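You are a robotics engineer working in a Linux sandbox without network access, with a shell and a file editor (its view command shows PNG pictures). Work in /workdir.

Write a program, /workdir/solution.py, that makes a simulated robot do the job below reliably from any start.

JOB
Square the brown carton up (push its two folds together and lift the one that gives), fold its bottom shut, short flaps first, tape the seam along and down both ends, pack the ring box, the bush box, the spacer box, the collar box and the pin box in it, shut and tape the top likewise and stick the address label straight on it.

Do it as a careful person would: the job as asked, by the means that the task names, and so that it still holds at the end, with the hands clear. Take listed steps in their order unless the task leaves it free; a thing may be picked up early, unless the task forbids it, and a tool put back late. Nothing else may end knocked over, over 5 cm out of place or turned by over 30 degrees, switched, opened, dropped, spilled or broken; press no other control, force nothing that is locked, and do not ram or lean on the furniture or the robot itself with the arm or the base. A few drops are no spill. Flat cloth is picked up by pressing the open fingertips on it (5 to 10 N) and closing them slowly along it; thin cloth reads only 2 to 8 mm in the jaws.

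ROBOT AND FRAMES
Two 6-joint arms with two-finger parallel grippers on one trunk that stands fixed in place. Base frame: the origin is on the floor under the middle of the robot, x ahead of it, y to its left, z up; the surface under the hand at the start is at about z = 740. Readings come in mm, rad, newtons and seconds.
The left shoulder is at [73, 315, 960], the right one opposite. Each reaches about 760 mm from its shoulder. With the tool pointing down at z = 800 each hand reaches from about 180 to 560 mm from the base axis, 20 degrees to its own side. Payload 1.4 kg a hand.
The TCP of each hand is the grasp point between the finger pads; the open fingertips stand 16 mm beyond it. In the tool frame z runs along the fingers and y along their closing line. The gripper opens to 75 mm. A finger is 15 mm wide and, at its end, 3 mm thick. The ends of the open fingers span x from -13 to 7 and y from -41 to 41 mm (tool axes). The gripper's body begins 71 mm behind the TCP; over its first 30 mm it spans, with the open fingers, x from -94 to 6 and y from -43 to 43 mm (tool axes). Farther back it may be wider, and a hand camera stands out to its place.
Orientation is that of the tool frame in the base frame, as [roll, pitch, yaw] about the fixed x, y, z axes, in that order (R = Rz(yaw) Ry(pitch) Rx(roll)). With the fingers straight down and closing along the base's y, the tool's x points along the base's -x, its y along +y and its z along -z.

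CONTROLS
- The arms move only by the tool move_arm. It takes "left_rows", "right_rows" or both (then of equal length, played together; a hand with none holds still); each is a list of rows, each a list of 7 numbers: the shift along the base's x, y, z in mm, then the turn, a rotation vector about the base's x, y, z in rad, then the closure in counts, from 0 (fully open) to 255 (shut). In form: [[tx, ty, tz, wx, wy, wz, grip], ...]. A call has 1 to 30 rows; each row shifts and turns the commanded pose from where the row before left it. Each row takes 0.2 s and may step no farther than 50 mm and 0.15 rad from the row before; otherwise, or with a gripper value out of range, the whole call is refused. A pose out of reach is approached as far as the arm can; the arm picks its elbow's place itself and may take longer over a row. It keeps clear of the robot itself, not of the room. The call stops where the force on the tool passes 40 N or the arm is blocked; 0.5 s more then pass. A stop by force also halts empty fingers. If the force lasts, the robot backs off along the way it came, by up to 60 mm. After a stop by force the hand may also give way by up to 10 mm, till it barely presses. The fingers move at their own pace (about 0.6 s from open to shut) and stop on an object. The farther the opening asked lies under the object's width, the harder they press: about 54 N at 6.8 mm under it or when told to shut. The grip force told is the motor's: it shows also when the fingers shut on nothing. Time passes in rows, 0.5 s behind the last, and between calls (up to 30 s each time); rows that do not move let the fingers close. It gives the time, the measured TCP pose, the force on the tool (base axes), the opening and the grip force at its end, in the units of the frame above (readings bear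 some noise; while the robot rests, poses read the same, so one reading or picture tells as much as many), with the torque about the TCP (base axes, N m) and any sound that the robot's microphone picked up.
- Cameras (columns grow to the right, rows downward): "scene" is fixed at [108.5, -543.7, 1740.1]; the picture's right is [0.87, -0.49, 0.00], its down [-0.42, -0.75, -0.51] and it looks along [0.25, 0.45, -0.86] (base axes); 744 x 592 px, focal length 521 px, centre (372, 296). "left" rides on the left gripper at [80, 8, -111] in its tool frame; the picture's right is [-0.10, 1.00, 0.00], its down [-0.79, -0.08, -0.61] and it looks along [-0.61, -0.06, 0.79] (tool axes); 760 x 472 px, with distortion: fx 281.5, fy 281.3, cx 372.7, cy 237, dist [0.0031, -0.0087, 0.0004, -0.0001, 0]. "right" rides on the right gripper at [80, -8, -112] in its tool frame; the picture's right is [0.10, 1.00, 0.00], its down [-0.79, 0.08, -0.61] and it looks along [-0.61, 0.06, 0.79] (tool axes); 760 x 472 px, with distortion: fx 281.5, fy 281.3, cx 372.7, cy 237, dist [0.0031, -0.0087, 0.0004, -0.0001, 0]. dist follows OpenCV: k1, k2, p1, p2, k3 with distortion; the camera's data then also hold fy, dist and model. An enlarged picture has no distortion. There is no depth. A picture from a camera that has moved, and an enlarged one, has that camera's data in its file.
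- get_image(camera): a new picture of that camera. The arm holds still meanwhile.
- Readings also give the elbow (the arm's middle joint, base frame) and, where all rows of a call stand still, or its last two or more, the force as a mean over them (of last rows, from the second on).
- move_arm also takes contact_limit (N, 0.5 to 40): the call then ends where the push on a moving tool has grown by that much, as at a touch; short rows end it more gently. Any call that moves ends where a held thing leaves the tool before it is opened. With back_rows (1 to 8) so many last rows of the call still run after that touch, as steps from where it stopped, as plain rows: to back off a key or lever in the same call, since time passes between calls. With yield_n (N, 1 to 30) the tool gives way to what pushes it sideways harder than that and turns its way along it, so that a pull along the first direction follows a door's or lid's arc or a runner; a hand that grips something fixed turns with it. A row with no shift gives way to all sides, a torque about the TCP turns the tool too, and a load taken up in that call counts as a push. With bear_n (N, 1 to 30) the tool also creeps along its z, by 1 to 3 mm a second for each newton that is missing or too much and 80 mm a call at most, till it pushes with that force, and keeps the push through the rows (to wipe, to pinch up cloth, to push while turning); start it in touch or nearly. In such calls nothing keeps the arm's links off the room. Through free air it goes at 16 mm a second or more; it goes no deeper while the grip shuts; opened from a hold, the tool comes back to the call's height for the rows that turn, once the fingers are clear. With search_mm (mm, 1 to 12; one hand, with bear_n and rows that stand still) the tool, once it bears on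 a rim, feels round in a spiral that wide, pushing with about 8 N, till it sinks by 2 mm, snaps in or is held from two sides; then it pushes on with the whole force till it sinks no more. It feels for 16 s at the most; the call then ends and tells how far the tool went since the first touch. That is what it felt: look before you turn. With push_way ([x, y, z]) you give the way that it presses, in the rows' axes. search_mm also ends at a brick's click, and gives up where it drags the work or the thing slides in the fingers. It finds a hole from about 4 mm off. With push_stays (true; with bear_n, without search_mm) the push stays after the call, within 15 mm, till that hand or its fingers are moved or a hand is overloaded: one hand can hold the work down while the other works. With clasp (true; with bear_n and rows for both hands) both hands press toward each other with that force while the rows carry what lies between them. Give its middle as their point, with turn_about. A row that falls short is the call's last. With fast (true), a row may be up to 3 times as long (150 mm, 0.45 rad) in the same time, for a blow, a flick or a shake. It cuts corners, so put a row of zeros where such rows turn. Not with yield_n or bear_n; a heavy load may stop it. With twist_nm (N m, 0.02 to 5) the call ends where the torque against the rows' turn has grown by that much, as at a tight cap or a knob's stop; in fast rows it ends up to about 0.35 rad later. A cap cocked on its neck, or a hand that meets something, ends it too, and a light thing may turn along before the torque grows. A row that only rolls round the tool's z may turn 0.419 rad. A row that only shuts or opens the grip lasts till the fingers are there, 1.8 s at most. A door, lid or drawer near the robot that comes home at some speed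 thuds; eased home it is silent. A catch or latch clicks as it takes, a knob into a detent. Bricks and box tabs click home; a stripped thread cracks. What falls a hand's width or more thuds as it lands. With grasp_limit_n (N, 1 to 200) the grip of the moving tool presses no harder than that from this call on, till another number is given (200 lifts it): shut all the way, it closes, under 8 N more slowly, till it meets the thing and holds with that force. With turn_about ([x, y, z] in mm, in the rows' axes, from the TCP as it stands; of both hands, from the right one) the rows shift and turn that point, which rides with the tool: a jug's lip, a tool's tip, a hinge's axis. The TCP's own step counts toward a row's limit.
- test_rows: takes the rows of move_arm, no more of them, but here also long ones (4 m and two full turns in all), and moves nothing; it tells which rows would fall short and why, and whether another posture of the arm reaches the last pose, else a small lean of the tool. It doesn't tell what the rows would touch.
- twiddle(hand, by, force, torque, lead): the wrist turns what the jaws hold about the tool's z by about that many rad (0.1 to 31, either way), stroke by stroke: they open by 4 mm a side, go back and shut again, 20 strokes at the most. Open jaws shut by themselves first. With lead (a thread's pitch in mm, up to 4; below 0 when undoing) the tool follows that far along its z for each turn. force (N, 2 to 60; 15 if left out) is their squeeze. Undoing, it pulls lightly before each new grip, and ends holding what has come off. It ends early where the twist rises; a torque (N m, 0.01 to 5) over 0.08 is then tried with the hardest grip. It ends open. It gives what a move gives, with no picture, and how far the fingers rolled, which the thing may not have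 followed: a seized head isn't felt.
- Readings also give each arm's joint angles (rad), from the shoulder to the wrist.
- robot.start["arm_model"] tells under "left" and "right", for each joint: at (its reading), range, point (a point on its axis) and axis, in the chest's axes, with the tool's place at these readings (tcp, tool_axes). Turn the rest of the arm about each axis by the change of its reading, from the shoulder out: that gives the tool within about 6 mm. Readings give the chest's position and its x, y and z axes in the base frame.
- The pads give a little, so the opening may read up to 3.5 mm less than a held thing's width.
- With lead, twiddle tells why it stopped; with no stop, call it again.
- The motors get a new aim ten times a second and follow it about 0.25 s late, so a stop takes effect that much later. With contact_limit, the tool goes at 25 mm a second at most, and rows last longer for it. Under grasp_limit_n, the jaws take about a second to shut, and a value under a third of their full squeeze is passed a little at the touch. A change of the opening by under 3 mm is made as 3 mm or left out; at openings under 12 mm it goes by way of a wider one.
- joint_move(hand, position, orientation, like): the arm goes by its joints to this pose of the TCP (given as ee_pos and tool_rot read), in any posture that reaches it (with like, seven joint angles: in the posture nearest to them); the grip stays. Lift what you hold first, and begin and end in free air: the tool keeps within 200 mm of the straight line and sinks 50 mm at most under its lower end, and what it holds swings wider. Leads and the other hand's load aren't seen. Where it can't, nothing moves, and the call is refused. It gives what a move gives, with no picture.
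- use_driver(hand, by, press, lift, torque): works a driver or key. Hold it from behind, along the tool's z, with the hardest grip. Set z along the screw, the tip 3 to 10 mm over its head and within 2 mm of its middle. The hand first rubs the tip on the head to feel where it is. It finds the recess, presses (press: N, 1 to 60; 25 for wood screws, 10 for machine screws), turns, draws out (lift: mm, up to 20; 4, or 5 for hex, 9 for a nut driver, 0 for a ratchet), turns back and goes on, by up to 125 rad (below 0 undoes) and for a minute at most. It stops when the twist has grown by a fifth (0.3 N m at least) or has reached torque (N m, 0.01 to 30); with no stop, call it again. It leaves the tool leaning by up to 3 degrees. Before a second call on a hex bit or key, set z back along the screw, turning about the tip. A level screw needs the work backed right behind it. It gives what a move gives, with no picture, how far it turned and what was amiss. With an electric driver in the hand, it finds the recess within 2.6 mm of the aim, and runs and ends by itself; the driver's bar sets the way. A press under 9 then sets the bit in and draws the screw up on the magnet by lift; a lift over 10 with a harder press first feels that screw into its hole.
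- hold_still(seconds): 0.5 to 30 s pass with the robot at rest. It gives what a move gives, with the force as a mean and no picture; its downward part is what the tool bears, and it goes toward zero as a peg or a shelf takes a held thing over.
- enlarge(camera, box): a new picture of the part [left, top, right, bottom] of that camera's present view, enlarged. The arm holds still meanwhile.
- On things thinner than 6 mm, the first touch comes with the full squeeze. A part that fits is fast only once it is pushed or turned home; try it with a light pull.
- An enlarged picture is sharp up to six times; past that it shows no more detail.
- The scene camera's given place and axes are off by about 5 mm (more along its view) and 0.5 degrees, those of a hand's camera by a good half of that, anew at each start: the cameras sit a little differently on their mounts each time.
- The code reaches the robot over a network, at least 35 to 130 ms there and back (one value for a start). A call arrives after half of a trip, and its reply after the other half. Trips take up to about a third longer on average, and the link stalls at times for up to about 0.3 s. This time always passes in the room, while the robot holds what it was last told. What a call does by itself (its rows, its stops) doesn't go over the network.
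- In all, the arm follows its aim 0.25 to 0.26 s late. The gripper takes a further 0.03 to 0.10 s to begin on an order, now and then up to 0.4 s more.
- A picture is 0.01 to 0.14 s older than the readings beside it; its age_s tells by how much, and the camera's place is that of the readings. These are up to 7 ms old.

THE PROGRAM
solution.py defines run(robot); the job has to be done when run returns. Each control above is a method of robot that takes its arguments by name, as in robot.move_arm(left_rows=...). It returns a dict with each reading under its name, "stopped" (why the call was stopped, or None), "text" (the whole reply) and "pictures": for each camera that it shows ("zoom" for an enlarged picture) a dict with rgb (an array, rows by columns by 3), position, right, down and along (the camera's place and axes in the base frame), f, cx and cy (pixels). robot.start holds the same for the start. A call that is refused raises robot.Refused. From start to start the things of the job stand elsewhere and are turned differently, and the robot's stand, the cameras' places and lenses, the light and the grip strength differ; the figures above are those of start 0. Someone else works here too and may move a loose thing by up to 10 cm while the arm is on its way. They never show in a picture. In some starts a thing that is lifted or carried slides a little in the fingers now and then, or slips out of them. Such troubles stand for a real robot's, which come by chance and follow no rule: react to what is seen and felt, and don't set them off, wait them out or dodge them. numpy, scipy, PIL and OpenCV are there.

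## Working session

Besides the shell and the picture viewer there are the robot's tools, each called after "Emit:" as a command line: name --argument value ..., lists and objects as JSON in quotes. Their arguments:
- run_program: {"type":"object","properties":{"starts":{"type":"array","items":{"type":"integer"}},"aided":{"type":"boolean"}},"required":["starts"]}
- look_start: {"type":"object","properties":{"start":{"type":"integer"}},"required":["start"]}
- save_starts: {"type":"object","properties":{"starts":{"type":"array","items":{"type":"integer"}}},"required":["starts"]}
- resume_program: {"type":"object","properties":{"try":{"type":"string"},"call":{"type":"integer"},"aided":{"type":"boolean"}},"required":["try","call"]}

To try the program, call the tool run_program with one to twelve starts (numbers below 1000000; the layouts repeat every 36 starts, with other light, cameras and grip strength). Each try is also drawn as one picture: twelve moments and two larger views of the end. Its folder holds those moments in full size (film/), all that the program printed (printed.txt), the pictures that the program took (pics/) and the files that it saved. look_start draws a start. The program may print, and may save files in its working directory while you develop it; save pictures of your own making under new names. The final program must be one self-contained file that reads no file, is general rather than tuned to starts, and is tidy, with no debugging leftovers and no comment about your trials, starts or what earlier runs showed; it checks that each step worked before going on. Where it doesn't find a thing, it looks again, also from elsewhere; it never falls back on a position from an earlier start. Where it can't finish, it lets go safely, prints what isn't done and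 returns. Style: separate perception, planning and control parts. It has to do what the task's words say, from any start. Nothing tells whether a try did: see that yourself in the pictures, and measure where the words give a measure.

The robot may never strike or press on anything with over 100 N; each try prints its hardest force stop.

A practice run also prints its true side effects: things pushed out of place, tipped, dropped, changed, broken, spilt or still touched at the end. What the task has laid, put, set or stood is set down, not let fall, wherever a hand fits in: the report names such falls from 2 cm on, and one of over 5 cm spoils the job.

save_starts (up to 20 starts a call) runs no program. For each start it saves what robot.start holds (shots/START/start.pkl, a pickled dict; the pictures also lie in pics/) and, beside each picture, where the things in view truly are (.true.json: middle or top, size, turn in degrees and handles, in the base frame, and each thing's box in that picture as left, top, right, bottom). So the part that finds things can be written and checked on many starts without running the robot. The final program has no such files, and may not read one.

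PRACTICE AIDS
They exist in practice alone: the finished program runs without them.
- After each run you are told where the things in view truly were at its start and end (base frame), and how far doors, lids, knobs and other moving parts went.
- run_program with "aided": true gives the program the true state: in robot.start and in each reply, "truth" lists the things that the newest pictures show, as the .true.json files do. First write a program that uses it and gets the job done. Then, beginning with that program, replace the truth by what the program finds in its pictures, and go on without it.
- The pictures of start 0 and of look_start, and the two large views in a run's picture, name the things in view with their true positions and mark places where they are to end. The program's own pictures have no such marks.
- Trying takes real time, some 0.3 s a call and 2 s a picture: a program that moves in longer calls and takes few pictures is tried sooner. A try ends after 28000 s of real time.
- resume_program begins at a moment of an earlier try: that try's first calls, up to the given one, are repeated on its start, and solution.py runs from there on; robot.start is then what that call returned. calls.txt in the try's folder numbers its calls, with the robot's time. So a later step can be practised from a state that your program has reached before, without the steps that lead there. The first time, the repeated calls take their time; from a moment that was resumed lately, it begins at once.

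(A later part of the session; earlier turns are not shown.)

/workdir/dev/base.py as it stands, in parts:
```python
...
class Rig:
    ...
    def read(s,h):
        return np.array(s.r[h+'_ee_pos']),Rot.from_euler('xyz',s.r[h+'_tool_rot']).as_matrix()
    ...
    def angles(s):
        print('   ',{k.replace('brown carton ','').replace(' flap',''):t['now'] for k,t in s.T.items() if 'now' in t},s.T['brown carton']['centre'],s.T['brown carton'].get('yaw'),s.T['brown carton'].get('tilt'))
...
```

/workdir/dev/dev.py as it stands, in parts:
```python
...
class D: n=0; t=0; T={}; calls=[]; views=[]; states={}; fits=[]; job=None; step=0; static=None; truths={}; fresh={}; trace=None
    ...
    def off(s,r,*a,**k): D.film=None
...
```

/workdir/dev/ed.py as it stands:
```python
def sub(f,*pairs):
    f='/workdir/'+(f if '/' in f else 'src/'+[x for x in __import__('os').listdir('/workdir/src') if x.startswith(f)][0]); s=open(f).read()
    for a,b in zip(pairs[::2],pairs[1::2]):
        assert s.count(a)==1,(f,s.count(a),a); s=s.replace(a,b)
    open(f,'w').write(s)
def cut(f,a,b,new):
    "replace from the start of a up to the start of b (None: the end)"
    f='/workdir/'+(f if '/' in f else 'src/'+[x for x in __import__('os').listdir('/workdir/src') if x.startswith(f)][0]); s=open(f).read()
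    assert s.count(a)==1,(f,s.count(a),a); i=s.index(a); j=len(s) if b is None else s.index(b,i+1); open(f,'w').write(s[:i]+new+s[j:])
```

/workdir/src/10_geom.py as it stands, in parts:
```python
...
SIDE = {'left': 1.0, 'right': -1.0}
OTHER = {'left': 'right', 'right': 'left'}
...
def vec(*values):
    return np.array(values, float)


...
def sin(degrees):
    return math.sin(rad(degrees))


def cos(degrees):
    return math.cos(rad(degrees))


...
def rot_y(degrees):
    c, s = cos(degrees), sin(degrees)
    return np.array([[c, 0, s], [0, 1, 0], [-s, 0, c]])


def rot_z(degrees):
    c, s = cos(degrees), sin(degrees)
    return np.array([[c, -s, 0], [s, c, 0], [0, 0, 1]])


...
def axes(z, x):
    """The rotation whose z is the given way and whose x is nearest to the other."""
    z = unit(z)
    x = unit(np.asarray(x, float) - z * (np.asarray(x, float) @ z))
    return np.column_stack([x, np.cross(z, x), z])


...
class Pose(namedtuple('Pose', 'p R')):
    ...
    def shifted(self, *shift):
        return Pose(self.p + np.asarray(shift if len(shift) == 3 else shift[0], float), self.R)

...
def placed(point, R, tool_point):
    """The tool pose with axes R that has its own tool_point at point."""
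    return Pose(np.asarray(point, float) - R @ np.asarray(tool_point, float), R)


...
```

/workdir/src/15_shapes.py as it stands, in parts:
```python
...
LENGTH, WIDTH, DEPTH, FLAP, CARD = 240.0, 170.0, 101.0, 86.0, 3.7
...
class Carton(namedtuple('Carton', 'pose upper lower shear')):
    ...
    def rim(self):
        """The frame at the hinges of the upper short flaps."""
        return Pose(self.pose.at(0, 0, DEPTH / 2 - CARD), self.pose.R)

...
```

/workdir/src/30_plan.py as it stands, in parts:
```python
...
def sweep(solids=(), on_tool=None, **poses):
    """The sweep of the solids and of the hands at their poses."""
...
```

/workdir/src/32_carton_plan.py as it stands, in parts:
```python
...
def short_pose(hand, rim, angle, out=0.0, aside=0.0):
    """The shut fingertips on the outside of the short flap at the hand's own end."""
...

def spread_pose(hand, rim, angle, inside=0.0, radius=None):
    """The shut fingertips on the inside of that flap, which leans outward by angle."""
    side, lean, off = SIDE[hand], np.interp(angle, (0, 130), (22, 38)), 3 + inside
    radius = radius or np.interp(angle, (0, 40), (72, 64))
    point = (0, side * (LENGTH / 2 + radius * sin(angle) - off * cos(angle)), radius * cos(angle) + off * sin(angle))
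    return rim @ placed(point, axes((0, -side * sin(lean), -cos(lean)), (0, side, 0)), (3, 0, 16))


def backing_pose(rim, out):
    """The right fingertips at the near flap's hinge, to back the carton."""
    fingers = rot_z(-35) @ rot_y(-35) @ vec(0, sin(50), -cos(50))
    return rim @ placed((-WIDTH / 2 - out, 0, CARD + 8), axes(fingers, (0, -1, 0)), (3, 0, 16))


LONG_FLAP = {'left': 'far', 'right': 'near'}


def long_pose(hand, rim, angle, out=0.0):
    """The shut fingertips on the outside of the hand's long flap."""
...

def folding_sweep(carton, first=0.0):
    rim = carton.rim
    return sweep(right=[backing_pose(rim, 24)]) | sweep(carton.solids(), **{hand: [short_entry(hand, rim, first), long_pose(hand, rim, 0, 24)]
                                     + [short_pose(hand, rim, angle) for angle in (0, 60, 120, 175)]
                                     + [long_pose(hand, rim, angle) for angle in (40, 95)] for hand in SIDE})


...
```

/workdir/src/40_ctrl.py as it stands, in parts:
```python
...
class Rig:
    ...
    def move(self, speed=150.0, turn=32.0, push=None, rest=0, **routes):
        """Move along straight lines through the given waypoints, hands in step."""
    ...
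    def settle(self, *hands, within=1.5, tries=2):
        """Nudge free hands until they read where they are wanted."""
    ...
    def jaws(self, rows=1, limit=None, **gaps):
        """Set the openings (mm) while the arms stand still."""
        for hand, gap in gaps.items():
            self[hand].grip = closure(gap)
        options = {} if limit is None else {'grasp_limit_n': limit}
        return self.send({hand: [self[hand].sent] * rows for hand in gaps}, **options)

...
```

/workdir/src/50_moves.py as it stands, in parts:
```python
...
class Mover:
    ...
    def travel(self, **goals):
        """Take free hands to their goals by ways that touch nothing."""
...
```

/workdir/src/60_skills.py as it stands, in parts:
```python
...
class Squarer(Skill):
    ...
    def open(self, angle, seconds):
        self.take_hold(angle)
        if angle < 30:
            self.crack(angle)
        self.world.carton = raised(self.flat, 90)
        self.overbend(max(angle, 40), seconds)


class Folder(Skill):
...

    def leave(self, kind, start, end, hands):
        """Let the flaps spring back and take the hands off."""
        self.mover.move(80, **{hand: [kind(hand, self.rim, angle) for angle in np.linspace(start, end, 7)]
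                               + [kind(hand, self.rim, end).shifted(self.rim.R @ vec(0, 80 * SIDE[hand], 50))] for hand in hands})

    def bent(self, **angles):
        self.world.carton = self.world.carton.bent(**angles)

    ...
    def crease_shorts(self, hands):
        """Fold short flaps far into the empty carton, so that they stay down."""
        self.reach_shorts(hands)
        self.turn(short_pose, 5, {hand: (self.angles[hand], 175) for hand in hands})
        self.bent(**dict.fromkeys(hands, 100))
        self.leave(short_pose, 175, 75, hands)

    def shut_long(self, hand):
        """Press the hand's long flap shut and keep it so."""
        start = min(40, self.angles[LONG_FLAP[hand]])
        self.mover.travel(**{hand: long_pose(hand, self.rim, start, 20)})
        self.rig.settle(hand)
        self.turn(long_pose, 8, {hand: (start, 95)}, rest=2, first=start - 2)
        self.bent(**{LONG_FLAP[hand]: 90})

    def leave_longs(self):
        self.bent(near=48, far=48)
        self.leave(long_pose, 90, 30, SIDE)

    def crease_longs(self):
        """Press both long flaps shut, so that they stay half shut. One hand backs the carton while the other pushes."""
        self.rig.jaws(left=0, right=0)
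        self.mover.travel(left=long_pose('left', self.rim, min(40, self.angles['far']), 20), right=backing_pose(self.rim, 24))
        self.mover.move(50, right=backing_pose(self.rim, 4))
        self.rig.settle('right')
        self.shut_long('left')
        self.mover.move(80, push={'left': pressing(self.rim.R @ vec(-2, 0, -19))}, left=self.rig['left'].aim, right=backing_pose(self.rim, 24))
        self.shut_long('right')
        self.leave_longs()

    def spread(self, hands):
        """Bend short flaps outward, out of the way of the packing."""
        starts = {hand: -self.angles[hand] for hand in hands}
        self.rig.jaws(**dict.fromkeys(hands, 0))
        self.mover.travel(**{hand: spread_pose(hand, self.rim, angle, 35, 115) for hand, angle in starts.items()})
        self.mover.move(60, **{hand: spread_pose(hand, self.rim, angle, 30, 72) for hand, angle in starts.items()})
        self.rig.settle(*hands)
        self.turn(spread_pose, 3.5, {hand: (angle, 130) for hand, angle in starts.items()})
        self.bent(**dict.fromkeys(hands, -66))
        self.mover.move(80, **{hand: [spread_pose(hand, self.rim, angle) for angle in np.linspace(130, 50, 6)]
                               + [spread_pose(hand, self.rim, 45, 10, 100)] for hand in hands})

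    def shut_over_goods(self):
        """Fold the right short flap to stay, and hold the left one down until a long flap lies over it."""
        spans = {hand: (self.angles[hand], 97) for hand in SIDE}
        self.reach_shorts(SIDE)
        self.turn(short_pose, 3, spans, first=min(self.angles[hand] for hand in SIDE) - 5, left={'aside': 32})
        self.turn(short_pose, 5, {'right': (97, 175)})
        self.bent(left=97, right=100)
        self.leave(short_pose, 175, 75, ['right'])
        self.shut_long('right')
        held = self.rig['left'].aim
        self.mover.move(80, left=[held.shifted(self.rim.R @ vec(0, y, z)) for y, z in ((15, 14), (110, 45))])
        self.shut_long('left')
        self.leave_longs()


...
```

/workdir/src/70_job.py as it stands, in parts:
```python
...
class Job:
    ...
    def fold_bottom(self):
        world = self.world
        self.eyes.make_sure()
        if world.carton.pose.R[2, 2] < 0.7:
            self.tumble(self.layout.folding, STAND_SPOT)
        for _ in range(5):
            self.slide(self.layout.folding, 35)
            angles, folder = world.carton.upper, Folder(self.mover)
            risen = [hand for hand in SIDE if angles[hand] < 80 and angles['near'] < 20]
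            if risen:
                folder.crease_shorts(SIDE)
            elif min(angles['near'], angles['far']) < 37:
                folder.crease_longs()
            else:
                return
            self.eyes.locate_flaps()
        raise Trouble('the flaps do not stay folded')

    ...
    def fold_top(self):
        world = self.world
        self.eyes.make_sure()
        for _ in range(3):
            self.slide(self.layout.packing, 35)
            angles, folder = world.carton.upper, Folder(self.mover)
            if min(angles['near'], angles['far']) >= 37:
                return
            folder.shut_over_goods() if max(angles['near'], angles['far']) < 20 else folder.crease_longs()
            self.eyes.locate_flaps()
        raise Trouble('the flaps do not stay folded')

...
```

```bash
cd /workdir; cat src/40_ctrl.py; cat dev/dev.py; cat dev/ed.py; cat dev/build.py
```

```text
# =============================================================================
# Control: soft arms with friction
# =============================================================================

JOINT_READINGS = [0, 1, 3, 4, 5, 6]
JOINT_STIFFNESS = vec(80, 80, 80, 10, 10, 10)             # N m per rad
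JOINT_DRAG = vec(0.33, 0.27, 0.35, 0.50, 0.72, 0.75)      # degrees that friction holds a joint back ...
DRAG_BY_LOAD = vec(0.09, 0.095, 0.09, 0.33, 0.33, 0.33)   # ... and more for each N m that it bears
JOINT_SAG = vec(0.05, -0.08, -0.28, 0.1, 0, 0)
JOINT_FLEX = vec(0.05, 0.055, 0.03, 0.21, 0.3, 0.3)       # degrees for each N m that the readings do not show
BACKLASH = vec(0.18, 0.05, 0.05, 0.04, 0.11, 0.06)
LINK_WEIGHTS = ((11.8, (0, 0, 132)), (9.8, (130, 0, 50)), (4.4, (70, 0, 40)), (3.9, (30, 0, 0)), (7.4, (-40, 0, -80)))
ROW_TIME, ROW_SHIFT, ROW_TURN, CALL_ROWS = 0.2, 48.0, 8.3, 30
OPEN, SHUT, FULL_GAP = 0, 255, 75.0


def closure(gap):
    return int(round(np.clip(SHUT * (1 - gap / FULL_GAP), OPEN, SHUT)))


def wrench(pose, force, tool_point):
    """Force and torque about the TCP for a force that the tool exerts at one of its points."""
    return np.r_[force, np.cross(pose.R @ np.asarray(tool_point, float), force) / 1000]


def weight_torques(hand, q):
    """What the arm's own weight asks of the shoulder, elbow and wrist."""
    links = arm_links(hand, q)
    way = links[0].R[:, 0] * cos(q[1]) + links[0].R[:, 2] * sin(q[1])
    torques = np.zeros(6)
    for j in range(3):
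        torques[j + 1] = -sum(weight * (link.at(middle) - links[j].p) @ way
                              for link, (weight, middle) in list(zip(links, LINK_WEIGHTS))[j:]) / 1000
    return torques


class Arm:
    """One arm's state: where it is wanted, what was sent and what it reads."""

    def __init__(self, hand, reply):
        self.hand = hand
        self.fault = np.zeros(12)       # true less read: joint angles, the camera's place and its turn
        self.lead = np.zeros(6)         # added to the command to overcome friction
        self.torque = np.zeros(6)       # what the joints are asked to exert on the world
        self.load = None                # weight and its middle (tool frame) of what is carried
        self.carried = []               # its shape (tool frame)
        self.grip = OPEN
        self.take(reply)
        self.forget_command()

    def take(self, reply):
        self.read = np.degrees(np.array(reply[self.hand + '_joint angles'])[JOINT_READINGS])
        self.opening = float(reply[self.hand + '_finger_gap'])
        self.force = np.array(reply[self.hand + '_force'], float)

    def forget_command(self):
        """Take the arm's present place as its command, as after a stop."""
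        self.lead, self.torque = np.zeros(6), np.zeros(6)
        self.aim = self.pose
        self.sent, self.homed = tool_pose(self.hand, self.read), False

    def correct(self, fault):
        """Take on newly learnt faults; the arm stays where it is."""
        self.aim = tool_pose(self.hand, solve_arm(self.hand, self.aim)[0] + fault[:6] - self.fault[:6])
        self.fault = fault

    def bend(self, q):
        return -JOINT_FLEX * (weight_torques(self.hand, q) + self.torque) - BACKLASH * np.clip(self.lead / 0.3, -1, 1)

    @property
    def q(self):
        return self.read + self.fault[:6] + self.bend(self.read)

    @property
    def pose(self):
        return tool_pose(self.hand, self.q)

    @property
    def body(self):
        return Body(self.hand, solve_arm(self.hand, self.aim)[0], self.opening, self.carried)

    @property
    def miss(self):
        """Joint angles still missing to the aim."""
        return solve_arm(self.hand, self.aim)[0] - self.q

    def drag(self, q):
        return JOINT_DRAG + DRAG_BY_LOAD * np.abs(weight_torques(self.hand, q) + self.torque)

    def command(self, q):
        q = q - self.fault[:6] - self.bend(q) + JOINT_SAG + self.lead + np.degrees(self.torque / JOINT_STIFFNESS)
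        return tool_pose(self.hand, np.clip(q, LIMITS[:, 0] + 0.3, LIMITS[:, 1] - 0.3))

    def commands(self, path, push):
        """Poses to send so that the tool truly follows path while exerting push(pose)."""
        before = solve_arm(self.hand, self.aim)[0]
        before -= np.clip(self.miss, -0.6, 0.6)
        torque, out = self.torque, []
        for i, pose in enumerate(path):
            q = solve_arm(self.hand, pose)[0]
            asked = push(pose) if push else np.zeros(6)
            if self.load:
                asked = asked + wrench(pose, self.load[0] * UP, self.load[1])
            share = min(1.0, (i + 1) / min(3, len(path)))
            self.torque = torque + share * (jacobian(self.hand, q).T @ asked - torque)
            drag = 0.95 * self.drag(q)
            self.lead = np.clip(self.lead + 5 * (q - before), -drag, drag)
            out.append(self.command(q))
            before = q
        self.aim = path[-1]
        return out

    def nudges(self):
        """Poses to send that ease each joint up to its aim."""
        q, miss = solve_arm(self.hand, self.aim)[0], self.miss
        drag, way = self.drag(q), np.sign(miss)
        short = way * self.lead > 0.7 * drag
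        lead = np.where(short, self.lead + 0.9 * miss, 0.85 * drag * way)
        lead = np.clip(np.where(np.abs(miss) > 0.15, lead, self.lead), -3.5, 3.5)
        start, out = self.lead, []
        for share in (0.55, 0.8, 0.93, 1.0):
            self.lead = start + share * (lead - start)
            out.append(self.command(q))
        return out


def timed(routes, speed, turn_speed):
    """Sample the hands' routes (equally many waypoints each) once a row, easing in and out."""
    count = len(next(iter(routes.values())))
    spans = []
    for i in range(count - 1):
        gaps = [route[i].gap(route[i + 1]) for route in routes.values()]
        spans.append(max(1e-6, max(max(d / speed, a / turn_speed) for d, a in gaps)))
    marks = np.r_[0, np.cumsum(spans)]
    rows = int(math.ceil(marks[-1] / ROW_TIME + 1.2))
    weights = np.ones(rows)
    weights[0], weights[-1] = 0.6, 0.3
    if rows > 3:
        weights[-2] = 0.7
    places = np.interp(np.cumsum(weights) / weights.sum() * marks[-1], marks, np.arange(count))
    paths = {}
    for hand, route in routes.items():
        index = np.minimum(places.astype(int), count - 2)
        paths[hand] = [route[i].toward(route[i + 1], s - i) for i, s in zip(index, places)]
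    return paths


class Rig:
    """Both arms and the cameras."""

    def __init__(self, robot):
        self.robot = robot
        self.arms = {hand: Arm(hand, robot.start) for hand in SIDE}
        self.stopped, self.heard = None, ''

    def __getitem__(self, hand):
        return self.arms[hand]

    def call(self, name, **arguments):
        reply = getattr(self.robot, name)(**arguments)
        if 'left_joint angles' in reply:
            for arm in self.arms.values():
                arm.take(reply)
        text = reply.get('text') or ''
        self.heard += ''.join(line for line in text.split('\n') if line.startswith('heard'))
        self.stopped = reply.get('stopped') or ('out of reach' if 'out of reach' in text else None)
        return reply

    def send(self, commands, **options):
        """Play the commanded poses; too long steps are split. False if the robot stopped early."""
        rows, self.heard = {hand: [] for hand in commands}, ''
        for step in zip(*commands.values()):
            gaps = [self[hand].sent.gap(pose) for hand, pose in zip(commands, step)]
            parts = max(1, int(math.ceil(max(max(d / ROW_SHIFT, a / ROW_TURN) for d, a in gaps))))
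            for hand, pose in zip(commands, step):
                arm = self[hand]
                row = np.r_[pose.p - arm.sent.p, to_rotvec(pose.R @ arm.sent.R.T)] / parts
                rows[hand] += [[float(v) for v in row] + [int(arm.grip)]] * parts
                arm.sent = pose
        total = len(next(iter(rows.values())))
        for first in range(0, total, CALL_ROWS):
            self.call('move_arm', **{hand + '_rows': part[first:first + CALL_ROWS] for hand, part in rows.items()},
                      **options)
            if self.stopped:
                for arm in self.arms.values():
                    arm.forget_command()
                return False
        return True

    def move(self, speed=150.0, turn=32.0, push=None, rest=0, **routes):
        """Move along straight lines through the given waypoints, hands in step."""
        routes = {hand: [route] if isinstance(route, Pose) else list(route) for hand, route in routes.items()}
        longest = max(len(route) for route in routes.values())
        routes = {hand: [self[hand].aim] + route + route[-1:] * (longest - len(route))
                  for hand, route in routes.items()}
        paths = timed(routes, speed, turn)
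        return self.send({hand: self[hand].commands(path + path[-1:] * rest, (push or {}).get(hand))
                          for hand, path in paths.items()})

    def swing(self, speed=210.0, turn=42.0, **ways):
        """Move through the given postures along straight lines in joint space."""
        routes = {}
        for hand, way in ways.items():
            way = np.array([self[hand].body.q] + list(way))
            marks = np.cumsum([0] + [joint_span(a, b) + 1e-6 for a, b in zip(way, way[1:])])
            places = np.linspace(0, marks[-1], 41)[1:]
            postures = np.column_stack([np.interp(places, marks, angles) for angles in way.T])
            routes[hand] = [tool_pose(hand, q) for q in postures]
        return self.move(speed, turn, **routes)

    def settle(self, *hands, within=1.5, tries=2):
        """Nudge free hands until they read where they are wanted."""
        for _ in range(tries):
            gaps = {hand: self[hand].aim.gap(self[hand].pose) for hand in hands}
            commands = {hand: self[hand].nudges() for hand, (distance, angle) in gaps.items()
                        if distance > within or angle > within / 2}
            if not commands or not self.send(commands):
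                break

    def jaws(self, rows=1, limit=None, **gaps):
        """Set the openings (mm) while the arms stand still."""
        for hand, gap in gaps.items():
            self[hand].grip = closure(gap)
        options = {} if limit is None else {'grasp_limit_n': limit}
        return self.send({hand: [self[hand].sent] * rows for hand in gaps}, **options)

    def look(self, *hands):
        """The views of the hands' cameras once the arms have come to rest."""
        self.send({hand: [self[hand].sent] for hand in hands})
        views = []
        for hand in hands:
            arm = self[hand]
            picture = self.call('get_image', camera=hand)['pictures'][hand]
            view = View(hand, picture, arm.read, arm.bend(arm.read), arm.opening)
            view.pose = camera_pose(view, arm.fault)
            views.append(view)
        return views

    def home(self, hand):
        """Make a small move by the joints, after which the robot's command is known exactly."""
        arm = self[hand]
        q = np.clip(arm.read - vec(0, 0, 0, 2, 0, 0), LIMITS[:, 0] + 5, LIMITS[:, 1] - 5)
        sent = tool_pose(hand, q)
        try:
            self.call('joint_move', hand=hand, position=[float(v) for v in sent.p],
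                      orientation=[float(v) for v in Rotation.from_matrix(sent.R).as_euler('xyz')],
                      like=[float(v) for v in np.radians(np.insert(q, 2, 0.0))])
        except self.robot.Refused:
            return
        arm.forget_command()
        if not self.stopped:
            arm.sent, arm.homed = sent, True

# ---------------- dev only
import pickle, base64, os, sys, io, zlib, time, traceback
np.set_printoptions(precision=1, suppress=True, linewidth=200)
def plain(o):
    if isinstance(o,Pose): return ('POSE',o.p,o.R)
    if isinstance(o,(Block,Drum)): return [plain(v) for v in o]
    if isinstance(o,dict): return {k:plain(v) for k,v in o.items()}
    if isinstance(o,list): return [plain(v) for v in o]
    return o
def unplain(o):
    if isinstance(o,tuple) and len(o)==3 and isinstance(o[0],str) and o[0]=='POSE': return Pose(o[1],o[2])
    if isinstance(o,dict): return {k:unplain(v) for k,v in o.items()}
    if isinstance(o,list): return [unplain(v) for v in o]
    return o
_G=globals()
def dumps(o,known={}):
    ids={id(v):k for k,v in _G.items() if (isinstance(v,type) and getattr(v,'__module__',None)==Pose.__module__) or k in('TAPE_GRASP','CARRY_GRASP')}
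    ids.update({id(v):k for k,v in known.items() if v is not None})
    class P(pickle.Pickler):
        def persistent_id(s,x): return ids.get(id(x))
        def reducer_override(s,x): return (Relief,(x.corner,x.cell,x.heights)) if isinstance(x,Relief) else NotImplemented
    f=io.BytesIO(); P(f,4).dump(o); return zlib.compress(f.getvalue())
def loads(b,known={}):
    class U(pickle.Unpickler):
        def persistent_load(s,k): return known[k] if k in known else _G[k]
    return U(io.BytesIO(zlib.decompress(b))).load()
class D: n=0; t=0; T={}; calls=[]; views=[]; states={}; fits=[]; job=None; step=0; static=None; truths={}; fresh={}; trace=None
def note(*a):
    if D.trace is None: D.trace=open('trace.txt','w')
    print('%4d %5.0fs'%(D.n,D.t),*a,file=D.trace,flush=True)
def known():
    j=D.job; return dict(ROBOT=j.rig.robot,BUSY=j.layout and j.layout.busy,CLUTTER=j.world.clutter if j.layout else None)
def mark():
    j=D.job
    if j.layout and D.static is None: D.static=dumps(dict(BUSY=j.layout.busy,CLUTTER=j.world.clutter))
    D.states[D.n]=dumps((j,D.step,D.n,D.T),known())
def wrapm(cls,name,before=None,after=None):
    f=getattr(cls,name)
    def g(s,*a,**k):
        if before: before(s,*a,**k)
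        r=f(s,*a,**k)
        if after: after(s,r,*a,**k)
        return r
    setattr(cls,name,g)
def brief(T):
    short=lambda k: ''.join(w[0] for w in k.split()[2:4])
    return ' '.join('%s=%.0f'%(short(k),t['now']) for k,t in sorted(T.items(),key=lambda a:a[0].split()[3:4]+a[0].split()[2:3]) if 'now' in t)
def gauge(p):
    j=D.job; g=getattr(j,'gauge',None); return vec(*p) if g is None else g.at(vec(*p))
def install():
    def called(s,r,name,**a):
        D.n+=1; D.t=r.get('time_s',D.t); D.t0=getattr(D,'t0',None) or D.t
        if D.t-D.t0>CAP or D.troubles>MAXT: raise RuntimeError('dev cap')
        T={t['name']:t for t in r.get('truth') or []}
        if name in('get_image','enlarge'): D.T.update(T); D.truths[D.n]=T; D.fresh.update(T)
        elif name!='get_image': D.fresh={}
        D.calls.append((D.n,name,{k:v for k,v in r.items() if k not in('pictures','truth')},{h:(s[h].aim.p,s[h].pose.p) for h in SIDE}))
        for l in (r.get('text') or '').split('\n'):
            if 'out of reach' in l or l.startswith('heard'): note('  !',l[:160])
        if r.get('stopped'): note('  !! stopped',r['stopped'],*[(h,s[h].force,s[h].pose.p-s[h].aim.p) for h in SIDE])
    wrapm(Rig,'call',after=called)
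    def looked(s,V,*hands):
        for i,v in enumerate(V): v.n=D.n-len(V)+i+1; D.views.append(v)
    wrapm(Rig,'look',after=looked)
    def moving(s,speed=0,turn=0,push=None,rest=0,**routes):
        for h,r in routes.items():
            for p in ([r] if isinstance(r,Pose) else r):
                q,m=solve_arm(h,p)
                if m<0.5: note('  !! reach',h,p.p,q,round(m,1)); break
    wrapm(Rig,'move',before=moving)
    f=find_carton
    def fc(views,guesses,loose,hiders=()):
        t=time.process_time(); c,fit=f(views,guesses,loose,hiders); D.fits.append(([v.n for v in views],guesses,loose,hiders,c,fit)); T=D.fresh; e=''
        if 'brown carton' in T and 'brown carton back wall' in T: e='err %s'%(c.pose.p-gauge((vec(*T['brown carton']['centre'])+T['brown carton back wall']['centre'])/2))
        note('carton',c.place,'z %.0f up %.2f shear %.1f'%(c.pose.p[2],c.pose.R[2,2],c.shear),' '.join('%s=%.0f'%(k[0],c.upper[k]) for k in('left','right','near','far')),'fit %.2f'%fit,'moved',c.place-guesses[0].place,e,'|',brief(T),'%.1fs'%(time.process_time()-t)); return c,fit
    _G['find_carton']=fc
    def tell(name,pose,dyaw=0,off=(0,0,0),period=180):
        t=D.fresh.get(name); j=D.job
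        note(name,pose.p,'%.0f'%pose.yaw,*(['err',pose.at(off)-gauge(t['centre']),'%.1f'%wrap(pose.yaw-t['yaw']-dyaw-getattr(j,'gauge',ORIGIN).yaw,period),'tilt',t.get('tilt')] if t else []))
        mark()
    wrapm(Eyes,'locate_box',after=lambda s,r,name,*a: tell(name,s.world.boxes[name].pose,0,period=90))
    wrapm(Eyes,'locate_gun',after=lambda s,r: tell('red tape gun',s.world.gun,0,(93,17.5,0)))
    wrapm(Eyes,'locate_label',after=lambda s,r: tell('address label',s.world.label,90))
    wrapm(Eyes,'locate_carton',after=lambda s,r,*a,**k: mark())
    def surveyed(s,r):
        W=s.world; P=[(b.pose.p,vec(*D.T[n]['centre'])) for n,b in W.boxes.items() if n in D.T]
        if P:
            P+=[(W.label.p,vec(*D.T['address label']['centre']))]; A,B=np.array(P)[:,0],np.array(P)[:,1]; a,b=A-A.mean(0),B-B.mean(0)
            R=rot_z(deg(math.atan2((b[:,0]*a[:,1]-b[:,1]*a[:,0]).sum(),(b[:,:2]*a[:,:2]).sum()))); D.job.gauge=Pose(A.mean(0)-R@B.mean(0),R); note('gauge',D.job.gauge.p,D.job.gauge.yaw,np.abs(D.job.gauge.at(B)-A).max())
        note('flat',flat_frame(W.carton).p,'%.1f'%flat_frame(W.carton).yaw,'gun',W.gun.p,W.gun.yaw,'label',W.label.p,{n:b.pose.p[:2] for n,b in W.boxes.items()})
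    wrapm(Eyes,'survey',after=surveyed)
    wrapm(Job,'look_over',after=lambda s,r: note('layout',*[getattr(s.layout,k) for k in 'squaring folding bottom tipping packing top'.split()],s.layout.gun_rest.p,s.layout.gun_rest.yaw))
    def arg(a): return '%s/%.0f'%(a.p,a.yaw) if isinstance(a,Pose) else '%s lean %.0f gap %.0f'%(a.hand,deg(math.acos(-a.hold.R[2,2])),a.gap) if isinstance(a,Grasp) else '' if isinstance(a,list) and a and not isinstance(a[0],str) else str(a)
    for cls,names in ((Porter,'pick put pack'),(Squarer,'drag take_hold crack overbend'),(Folder,'crease_shorts shut_long spread shut_over_goods'),(Taper,'hold_flaps first_end along_seam second_end'),(Labeller,'peel bring stick'),(Mover,'carry recover')):
        for n in names.split():
            if hasattr(cls,n): wrapm(cls,n,before=lambda s,*a,n=n,**k: note('>',n,*[arg(x) for x in a]))
    wrapm(Taper,'roll',after=lambda s,r,*a,**k: note('   roll',a[-1],k.get('push',''),s.roller))
    wrapm(Porter,'pick',after=lambda s,r,g,*a: note('   gap %.1f'%s.rig[g.hand].opening))
    wrapm(Squarer,'squeeze',after=lambda s,r,*a,**k: note('   squeeze',a[0][-1],a[1],*[s.flat.local(s.rig[h].pose.p)-s.flat.local(s.rig[h].aim.p) for h in SIDE]))
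    def recovering(s): note('TROUBLE',sys.exc_info()[1] or '')
    _G['print']=lambda *a,**k: (_print(*a,**k), 'file' in k or (note('PRINT',*a),setattr(D,'troubles',D.troubles+1)))
_print=print
def save():
    V={v.n:(v.hand,v.read,v.bend,v.gap,v.pose,v.arms) for v in D.views}
    pickle.dump(dict(static=D.static,states=D.states,calls=D.calls,truths=D.truths,views=dumps(V),fits=dumps([(*f[:3],[],*f[4:]) for f in D.fits])),open('log.pkl','wb'))
def snap(cam='scene',X=None,rr=260):
    rig=D.job.rig
    if X is None: return rig.call('get_image',camera=cam)
    p=D.job.scene; d=np.array(X,float)-p['position']; z=d@p['along']; u=p['cx']+p['f']*(d@p['right'])/z; v=p['cy']+p['f']*(d@p['down'])/z; h=rr*p['f']/z; W,H=744,592
    rig.call('enlarge',camera='scene',box=[int(max(0,u-h*W/H)),int(max(0,v-h)),int(min(W,u+h*W/H)),int(min(H,v+h))])
CAP=2500; MAXT=3; D.troubles=0
def extra(job): pass
def run(robot):
    install()
    if RESUME:
        static,state=pickle.loads(base64.b64decode(RESUME)); D.static=static; K=loads(static) if static else {}
        D.job,D.step,D.n,D.T=loads(state,dict(K,ROBOT=robot))
    else:
        D.job=Job(robot); D.job.scene={k:v for k,v in robot.start['pictures']['scene'].items() if k!='rgb'}
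    job=D.job; steps=job.steps()
    try:
        extra(job)
        while D.step<min(LAST+1,len(steps)):
            note('==',D.step,steps[D.step][0]); mark()
            if not job.attempt(*steps[D.step]): print('FAILED',steps[D.step][0]); break
            D.step+=1
        else:
            mark()
            if D.step==len(steps): job.attempt('clear',job.finish); print('All done.')
    except Exception: print(traceback.format_exc()[-900:])
    save()
def state():
    T=D.fresh; c=D.job.world.carton; W=[(k.split()[2][0],c.pose.local(gauge(t['centre'])),t.get('tilt')) for k,t in T.items() if k.endswith(('left wall','right wall','back wall'))]
    note('      #',*['%s%s'%w[:2] for w in sorted(W,key=lambda w:w[0])],brief(T),*['%s %s'%(h[0].upper(),c.rim.local(D.job.rig[h].pose.at(TIP))) for h in SIDE])
def filming(cls,name,rows=4,rr=230,X=None):
    "take scene pictures all through that method"
    def on(s,*a,**k): D.film=(rows,rr,X)
    def off(s,r,*a,**k): D.film=None
    wrapm(cls,name,before=on,after=off)
D.film=None; _send=Rig.send
def send(s,commands,**o):
    if not D.film: return _send(s,commands,**o)
    rows,rr,X=D.film; n=len(next(iter(commands.values()))); heard=''
    for i in range(0,n,rows):
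        ok=_send(s,{h:c[i:i+rows] for h,c in commands.items()},**o); heard+=s.heard; stopped=s.stopped
        if n>1: snap(X=D.job.world.carton.pose.p+50*UP if X is None else X(),rr=rr); state()
        s.heard,s.stopped=heard,stopped
        if not ok: return False
    return True
Rig.send=send
def sub(f,*pairs):
    f='/workdir/'+(f if '/' in f else 'src/'+[x for x in __import__('os').listdir('/workdir/src') if x.startswith(f)][0]); s=open(f).read()
    for a,b in zip(pairs[::2],pairs[1::2]):
        assert s.count(a)==1,(f,s.count(a),a); s=s.replace(a,b)
    open(f,'w').write(s)
def cut(f,a,b,new):
    "replace from the start of a up to the start of b (None: the end)"
    f='/workdir/'+(f if '/' in f else 'src/'+[x for x in __import__('os').listdir('/workdir/src') if x.startswith(f)][0]); s=open(f).read()
    assert s.count(a)==1,(f,s.count(a),a); i=s.index(a); j=len(s) if b is None else s.index(b,i+1); open(f,'w').write(s[:i]+new+s[j:])
import sys,glob,pickle,base64
# build.py LAST [extra.py|-] [run_start call]
last=int(sys.argv[1]); res=''
if len(sys.argv)>3:
    d=glob.glob('/workdir/runs/%s'%sys.argv[3]); assert len(d)==1,d
    log=pickle.load(open(d[0]+'/log.pkl','rb')); res=base64.b64encode(pickle.dumps((log['static'],log['states'][int(sys.argv[4])]))).decode(); print(d[0],len(res))
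src=''.join(open(f).read() for f in sorted(glob.glob('/workdir/src/*.py')))
src+='\nLAST=%d\nRESUME=%r\n'%(last,res)+open('/workdir/dev/dev.py').read()
if len(sys.argv)>2 and sys.argv[2]!='-':
    for e in sys.argv[2].split(','): src+=open('/workdir/dev/%s.py'%e).read()
open('/workdir/solution.py','w').write(src); compile(src,'solution.py','exec')
```

```bash
cd /workdir; cat > /tmp/e.py <<'E'
exec(open('/workdir/dev/ed.py').read())
cut('32','def backing_pose(rim, out):','LONG_FLAP =','''def backing_pose(hand, rim, out):
    """The shut fingertips at the hinge of the hand's long flap, to back the carton."""
    side = SIDE[hand]
    turn, z = (rot_y(4), -7) if hand == 'left' else (rot_z(-35) @ rot_y(-35), CARD + 8)
    return rim @ placed((side * (WIDTH / 2 + out), 0, z), axes(turn @ vec(0, -side * sin(50), -cos(50)), (0, side, 0)), (3, 0, 16))


''')
sub('32',"sweep(right=[backing_pose(rim, 24)]) | sweep(","sweep(**{hand: [backing_pose(hand, rim, 24)] for hand in SIDE}) | sweep(")
cut('60','    def crease_longs(self):','    def spread(self','''    def crease_longs(self):
        """Press the long flaps shut in turn, so that they stay half shut. One hand backs the carton while the other pushes."""
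        self.rig.jaws(left=0, right=0)
        for hand, other in OTHER.items():
            flap = LONG_FLAP[hand]
            if self.angles[flap] < HALF_SHUT:
                self.mover.travel(**{hand: long_pose(hand, self.rim, self.angles[flap], 20), other: backing_pose(other, self.rim, 26)})
                self.rig.settle(other)
                self.mover.move(40, **{other: backing_pose(other, self.rim, 3)})
                self.shut_long(hand)
                self.bent(**{flap: 48})
                self.mover.move(80, **{hand: long_exit(hand, self.rim), other: backing_pose(other, self.rim, 26)})

''')
sub('60','''    def leave_longs(self):
        self.bent(near=48, far=48)
        self.leave(long_pose, 90, 30, SIDE)

''','',"""        self.shut_long('left')
        self.leave_longs()
""","""        self.shut_long('left')
        self.bent(near=48, far=48)
        self.mover.move(80, **{hand: long_exit(hand, self.rim) for hand in SIDE})
""",
'''    def leave(self, kind, start, end, hands):
        """Let the flaps spring back and take the hands off."""
        self.mover.move(80, **{hand: [kind(hand, self.rim, angle) for angle in np.linspace(start, end, 7)]
                               + [kind(hand, self.rim, end).shifted(self.rim.R @ vec(0, 80 * SIDE[hand], 50))] for hand in hands})

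''','',"self.leave(short_pose, 175, 75, hands)","self.mover.move(80, **{hand: short_exit(hand, self.rim) for hand in hands})",
"self.leave(short_pose, 175, 75, ['right'])","self.mover.move(80, right=short_exit('right', self.rim))")
sub('32','''def spread_pose(''','''def short_exit(hand, rim):
    """The way by which it lets that flap spring back and comes off."""
    way = [short_pose(hand, rim, angle) for angle in np.linspace(175, 75, 7)]
    return way + [way[-1].shifted(rim.R @ vec(0, 80 * SIDE[hand], 50))]


def spread_pose(''','''def folding_sweep(''','''def long_exit(hand, rim):
    return [long_pose(hand, rim, angle) for angle in np.linspace(90, 30, 5)] + [long_pose(hand, rim, 30, 20)]


def folding_sweep(''',"LONG_FLAP = {'left': 'far', 'right': 'near'}","LONG_FLAP = {'left': 'far', 'right': 'near'}\nHALF_SHUT = 37.0        # from this angle on, a long flap can be pressed shut from above")
sub('70',"min(angles['near'], angles['far']) < 37","min(angles['near'], angles['far']) < HALF_SHUT","min(angles['near'], angles['far']) >= 37","min(angles['near'], angles['far']) >= HALF_SHUT")
E
python3 /tmp/e.py && grep -n "^OTHER\|^SIDE" src/*.py && python3 dev/build.py 5 x1 063_start1 194; cat dev/lib.py
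```

```text
src/10_geom.py:18:SIDE = {'left': 1.0, 'right': -1.0}
src/10_geom.py:19:OTHER = {'left': 'right', 'right': 'left'}
/workdir/runs/063_start1 117608
import glob,json
from PIL import Image
for _f in sorted(glob.glob('/workdir/src/*.py')): exec(compile(open(_f).read(),_f,'exec'))
LAST=99;RESUME=''
exec(open('/workdir/dev/dev.py').read())
def loadpic(f):
    p=json.load(open(f[:-4]+'.json')); p['rgb']=np.array(Image.open(f).convert('RGB')); return p
class Run:
    def __init__(s,name):
        d=glob.glob('/workdir/runs/%s'%name if 'start' in name else '/workdir/runs/%s_*'%name); assert len(d)==1,d
        s.dir=d[0]; s.log=pickle.load(open(s.dir+'/log.pkl','rb')); s.meta=loads(s.log['views']); s.fits=loads(s.log['fits']); s.K=loads(s.log['static']) if s.log['static'] else {}
        s.truths=s.log['truths']; s.calls={c[0]:c for c in s.log['calls']}; s.last=s.job(10**6); s.first=min(s.calls)-1
    def job(s,n):
        ks=[k for k in s.log['states'] if k<=n] or [min(s.log['states'])]; return loads(s.log['states'][max(ks)],dict(s.K,ROBOT=None))[0]
    def file(s,n,cam='*'):
        F=sorted((f for f in glob.glob(s.dir+'/pics/*.png') if f.endswith(('left.png','right.png'))),key=lambda f:int(f.split('/')[-1].split('_')[0]))
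        return dict(zip(sorted(s.meta)[::-1],F[::-1]))[n]
    def view(s,n):
        h,read,bend,gap,pose,arms=s.meta[n]; v=View(h,loadpic(s.file(n,h)),read,bend,gap); v.pose,v.arms,v.n=pose,arms,n
        balance(v,s.last.eyes.usual[h]); return v
    def true(s,n,name):
        t=s.truths[n].get(name); g=getattr(s.last,'gauge',ORIGIN); return t and g@flat_pose(*t['centre'][:2],t['yaw'],t['centre'][2])
def draw(v,solids,colour=(0,255,0),im=None,k=1):
    im=cv2.resize(v.rgb,None,fx=k,fy=k,interpolation=cv2.INTER_CUBIC) if im is None else im
    if solids:
        _,px,_=edges_in(v,solids,[edge_points(x,5.0) for x in solids],[])
        for p in px: cv2.circle(im,tuple(int(c) for c in (p+.5)*k),1 if k>1 else 0,colour,-1)
    return im
def sheet(ims,cols=2,f='/workdir/view/a.png',scale=1):
    ims=list(ims)
    while len(ims)%cols: ims.append(ims[0]*0)
    im=np.vstack([np.hstack(ims[i:i+cols]) for i in range(0,len(ims),cols)])
    if scale!=1: im=cv2.resize(im,None,fx=scale,fy=scale,interpolation=cv2.INTER_AREA)
    Image.fromarray(im).save(f)
```

Emit:
resume_program --try "063_start1" --call 194 --aided true

```text
start 1: the program ran to its end; ended at 512 s after 110 calls; force stops 0; side effects: order carton front bottom is still touched; order gun is still touched; picture: runs/071_start1/film.png
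truly, at the start (base frame, mm): brown carton middle [441.0, 65.0, 742.0], turned -90.0 degrees; ring box middle [463.0, 315.0, 760.0], turned 2.0 degrees; brown carton inside top [397.0, 65.0, 828.0], turned -90.0 degrees; bush box middle [372.0, 427.0, 757.0], turned 162.0 degrees; spacer box middle [546.0, 300.0, 755.0], turned 70.0 degrees; collar box middle [467.0, 410.0, 756.0], turned 5.0 degrees; pin box middle [531.0, -488.0, 754.0], turned 36.0 degrees; address label middle [664.0, 286.0, 815.0], turned -88.0 degrees; brown carton back bottom flap middle [347.0, -105.0, 752.0], turned to 0.0 degrees (shut 90.0, open 0.0); brown carton front bottom flap middle [347.0, 65.0, 742.0], turned to 0.0 degrees (shut 90.0, open 0.0); brown carton right bottom flap middle [350.0, -140.0, 745.0], turned to -0.0 degrees (shut 90.0, open 0.0); brown carton left bottom flap middle [352.0, 100.0, 749.0], turned to 0.0 degrees (shut 90.0, open 0.0); brown carton back wall middle [440.0, -105.0, 752.0], turned to 178.0 degrees (shut 90.0, open 0.0); brown carton left wall middle [441.0, 100.0, 749.0], turned to 2.0 degrees (shut 90.0, open 0.0); brown carton back top flap middle [534.0, -106.0, 752.0], turned to 0.0 degrees (shut 90.0, open 0.0); brown carton front top flap middle [535.0, 64.0, 742.0], turned to 0.0 degrees (shut 90.0, open 0.0)
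truly, at the end (base frame, mm): brown carton middle [371.0, -96.0, 876.0], turned -58.0 degrees; ring box middle [376.0, 533.0, 760.0], turned 1.0 degrees; brown carton inside top [445.0, -50.0, 921.0], turned -58.0 degrees; bush box middle [372.0, 427.0, 757.0], turned 162.0 degrees; spacer box middle [546.0, 300.0, 755.0], turned 70.0 degrees; collar box middle [467.0, 410.0, 756.0], turned 5.0 degrees; pin box middle [531.0, -488.0, 754.0], turned 36.0 degrees; address label middle [664.0, 286.0, 815.0], turned -88.0 degrees; brown carton left bottom flap middle [403.0, 20.0, 921.0], turned to 92.8 degrees (shut 90.0, open 0.0); brown carton front bottom flap middle [407.0, -73.0, 927.0], turned to 90.4 degrees (shut 90.0, open 0.0); red tape gun middle [306.0, 147.0, 1021.0], turned -55.0 degrees; brown carton left wall middle [380.0, 56.0, 876.0], turned to 91.7 degrees (shut 90.0, open 0.0); brown carton back bottom flap middle [479.0, -23.0, 927.0], turned to 90.2 degrees (shut 90.0, open 0.0); brown carton right bottom flap middle [483.0, -116.0, 920.0], turned to 93.6 degrees (shut 90.0, open 0.0); brown carton back wall middle [516.0, 0.0, 876.0], turned to 88.3 degrees (shut 90.0, open 0.0); brown carton left top flap middle [380.0, 55.0, 786.0], turned to 1.2 degrees (shut 90.0, open 0.0)
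truly, parts that move: brown carton back bottom flap turns from 90 (shut) to 0 (open) degrees: 0 at the start, -1.5 to 90.4 on the way, 90.2 at the end; brown carton front bottom flap turns from 90 (shut) to 0 (open) degrees: 0 at the start, -1.3 to 90.4 on the way, 90.4 at the end; brown carton right bottom flap turns from 90 (shut) to 0 (open) degrees: -0 at the start, -0 to 93.9 on the way, 93.6 at the end; brown carton left bottom flap turns from 90 (shut) to 0 (open) degrees: 0 at the start, 0 to 93.4 on the way, 92.8 at the end; brown carton back wall turns from 90 (shut) to 0 (open) degrees: 178 at the start, 88.3 to 178 on the way, 88.3 at the end; brown carton left wall turns from 90 (shut) to 0 (open) degrees: 2 at the start, 2 to 92.1 on the way, 91.7 at the end; brown carton back top flap turns from 90 (shut) to 0 (open) degrees: 0 at the start, -0.1 to 2.9 on the way, 0.4 at the end; brown carton front top flap turns from 90 (shut) to 0 (open) degrees: 0 at the start, 0 to 1.9 on the way, 0.1 at the end
tape the bottom: out of reach
^^^^^^^^^^^^^^^^^^^^^^^^^^^^^^^^^^^^
                      for hand, path in paths.items()})
                      ^^^^^^^^^^^^^^^^^^^^^^^^^^^^^^^^^
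  File "solution.py", line 3083, in send
    if not D.film: return _send(s,commands,**o)
                          ~~~~~^^^^^^^^^^^^^^^^
  File "solution.py", line 1920, in send
    self.call('move_arm', **{hand + '_rows': part[first:first + CALL_ROWS] for hand, part in rows.items()},
    ~~~~~~~~~^^^^^^^^^^^^^^^^^^^^^^^^^^^^^^^^^^^^^^^^^^^^^^^^^^^^^^^^^^^^^^^^^^^^^^^^^^^^^^^^^^^^^^^^^^^^^^
              **options)
              ^^^^^^^^^^
  File "solution.py", line 2983, in g
    if after: after(s,r,*a,**k)
              ~~~~~^^^^^^^^^^^^
  File "solution.py", line 2994, in called
    if D.t-D.t0>CAP or D.troubles>MAXT: raise RuntimeError('dev cap')
                                        ^^^^^^^^^^^^^^^^^^^^^^^^^^^^^
RuntimeError: dev cap
```

```bash
cd /workdir; cut -c1-190 runs/071_start1/trace.txt | awk '!/#/ || NR%2==0'
```

```text
 194     0s == 3 fold the bottom shut
 199   364s > shut_long left
 205   368s       # b[85.4  0.1  2. ] l[ -3.  124.1  -0.3] r[  -0.2 -120.    -0.1] bb=12 fb=-0 lb=93 rb=94 ft=0 bw=92 lw=88 rw=88 L [75.5 12.2 79.7] R [-89.3   4.   10.5]
 209   370s       # b[84.4  1.2 -0. ] l[ -3.9 125.1  -1.3] r[  -0.2 -119.    -1.1] bb=69 fb=0 lb=93 rb=94 ft=2 bw=92 lw=88 rw=88 L [20.2 12.8 35.2] R [-89.4   3.7  10.2]
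 213   372s       # b[84.4  1.2 -0. ] l[ -3.9 125.1  -1.3] r[  -0.2 -119.    -1.1] bb=90 fb=0 lb=93 rb=94 ft=2 bw=92 lw=88 rw=88 L [20.9 11.3  6.8] R [-89.2   4.2  10.9]
 218   380s > shut_long right
 224   384s       # b[99.5  2.8  0.2] l[  7.  123.9  -0.1] r[  17.8 -119.4    0.1] bb=50 fb=13 lb=93 rb=94 bt=2 bw=92 lw=88 rw=88 L [106.3  -0.5  -5.4] R [-58.2 -16.   74.7]
 228   386s       # b[100.5   2.8   0.2] l[  9.1 124.8  -1.1] r[  18.8 -119.5   -0.9] bb=50 fb=64 lb=93 rb=94 bt=3 bw=92 lw=88 rw=88 L [108.8   0.5  -4.3] R [-24.3 -14.7  30. ]
 232   389s       # b[96.5  2.9  0.1] l[  5.  123.9  -1.2] r[  14.8 -119.4   -0.9] bb=50 fb=90 lb=93 rb=94 bt=-0 bw=92 lw=88 rw=88 L [104.5   0.1  -4.9] R [-17.5 -13.8   7.3]
 239   396s carton [429.8  26.2   4.2] z 877 up 1.00 shear -1.6 l=87 r=98 n=49 f=49 fit 0.94 moved [9.1 3.9 3.5] err [ 1.7 -0.5  1.4] | bb=50 fb=49 lb=93 rb=94 lt=1 rt=0 bw=92 lw=88 rw=88 0.
 239   396s == 4 tape the bottom
 239   396s > carry  (0, 15) 11.0
 253   422s carton [ 446.3 -107.7   30.7] z 877 up 1.00 shear -1.1 l=87 r=98 n=48 f=48 fit 0.95 moved [ 1.3 -7.7 -1.3] err [3.9 0.2 1.2] | bb=50 fb=49 lb=93 rb=94 lt=1 bw=88 lw=92 rw=92 0.2s
 258   433s red tape gun [ 409.6 -424.9  769. ] -89 err [4.  4.1 0. ] 1.2 tilt 0
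 258   433s > pick right lean 0 gap 50 [ 409.6 -424.9  769. ]/-89  4.0 [ 425.8 -524.7  769. ]
 263   445s    gap 21.8
 263   445s > hold_flaps
 271   461s > first_end
 272   463s    roll (-160, -54.0, -15.0)  [-158.6    1.5  -58.7]
 273   463s       # b[82.9  4.5 -1. ] l[ -5.3 123.3  -1.6] r[  -3.  -120.    -0.8] bb=90 fb=90 lb=93 rb=94 bw=88 lw=92 rw=92 L [-3.   0.3  5.9] R [  16.6 -241.7  120.7]
 276   467s    roll (-134.7, -54.0, -15.0) [2.6 0. ] [-132.3    0.9  -56.8]
 277   467s       # b[83.4  5.3 -1. ] l[ -4.7 124.2  -1.6] r[  -3.  -120.    -0.8] bb=90 fb=90 lb=93 rb=94 bw=88 lw=92 rw=92 L [-2.2 -1.6  6.1] R [  17.  -215.6  122.4]
 278   468s    roll (-134.7, -54.0, -15.0) [4.5 0. ] [-134.5    0.4  -57.2]
 279   468s       # b[83.4  5.3 -1. ] l[ -4.7 124.2  -1.6] r[  -3.  -120.    -0.8] bb=90 fb=90 lb=93 rb=94 bw=88 lw=92 rw=92 L [-2.  -1.6  5.9] R [  16.6 -214.1  122.9]
 280   470s    roll (-134.7, -54.0, -15.0) [6.5 0. ] [-112.4    3.2  -57.6]
 281   470s       # b[82.2 28.3 -1.1] l[ -4.1 148.4  -1.7] r[ -6.  -96.   -0.9] bb=90 fb=90 lb=93 rb=94 bw=88 lw=92 rw=92 L [-2.5 -3.4  6.3] R [  19.9 -199.7  117.8]
 282   472s   ! heard: rip
 282   472s    roll (-134.7, -10, -15.0) (6.5, 0) [-107.1    9.8  -16.7]
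 284   475s    roll (-98, 20, -15.0)  [-99.7  -0.1  16.9]
 285   475s > along_seam
 286   476s   ! heard: rip
 286   476s    roll (-100, 12, -12) [ 0.  -2.6] [-99.2   0.4  10.9]
 288   478s    roll (-100, 12, -12) [ 0.  -4.5] [-99.    0.4  10.7]
 290   479s    roll (-100, 12, -12) [ 0.  -6.5] [-99.    0.4  10.9]
 292   482s   ! heard: rip
 292   482s    roll (-50, 12, -10) (0.5, -6.5) [-65.1  -1.9  10.3]
 293   482s       # b[80.4 56.3 -1.2] l[ -7.4 173.8  -1.7] r[ -5.2 -69.6  -1. ] bb=90 fb=90 lb=93 rb=94 bw=88 lw=92 rw=92 L [-0.6 -1.2  6.8] R [ 16.1 -73.3 199.1]
 296   496s   ! heard: rip, rip, rip, rip
 297   497s   ! heard: rip
 297   497s    roll (113, 12, 30) (0.5, -6.5) [116.2   1.3   9. ]
 298   497s       # b[76.8 67.8  7.8] l[-11.  185.3  -4.8] bb=90 fb=90 lb=93 rb=94 bw=88 lw=92 L [293.2 612.7  54.1] R [ 14.8 233.3 196.2]
 298   497s > second_end
 299   502s    roll (146, -14, 62.0)  [145.7   0.6 -16.9]
 303   510s   ! left hand out of reach, approached as far as the arm can: row 3 (row 3: the arm would meet the other arm; short by 7.0 mm and 0.017 rad)
 303   510s PRINT tape the bottom: out of reach
 303   510s > recover
 304   512s PRINT ^^^^^^^^^^^^^^^^^^^^^^^^^^^^^^^^^^^^
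                      for hand, path in paths.items()})
                      ^^^^^^^^^^^^^^^^^^^^^^^^^^^^^^^^^
  File "solution.py", line 3083, in send
    if not D.film: return _send(s,commands,**o)
                          ~~~~~^^^^^^^^^^^^^^^^
  File "solution.py", line 1920, in send
    self.call('move_arm', **{hand + '_rows': part[first:first + CALL_ROWS] for hand, part in rows.items()},
    ~~~~~~~~~^^^^^^^^^^^^^^^^^^^^^^^^^^^^^^^^^^^^^^^^^^^^^^^^^^^^^^^^^^^^^^^^^^^^^^^^^^^^^^^^^^^^^^^^^^^^^^
              **options)
              ^^^^^^^^^^
  File "solution.py", line 2983, in g
    if after: after(s,r,*a,**k)
              ~~~~~^^^^^^^^^^^^
  File "solution.py", line 2994, in called
    if D.t-D.t0>CAP or D.troubles>MAXT: raise RuntimeError('dev cap')
                                        ^^^^^^^^^^^^^^^^^^^^^^^^^^^^^
RuntimeError: dev cap
```

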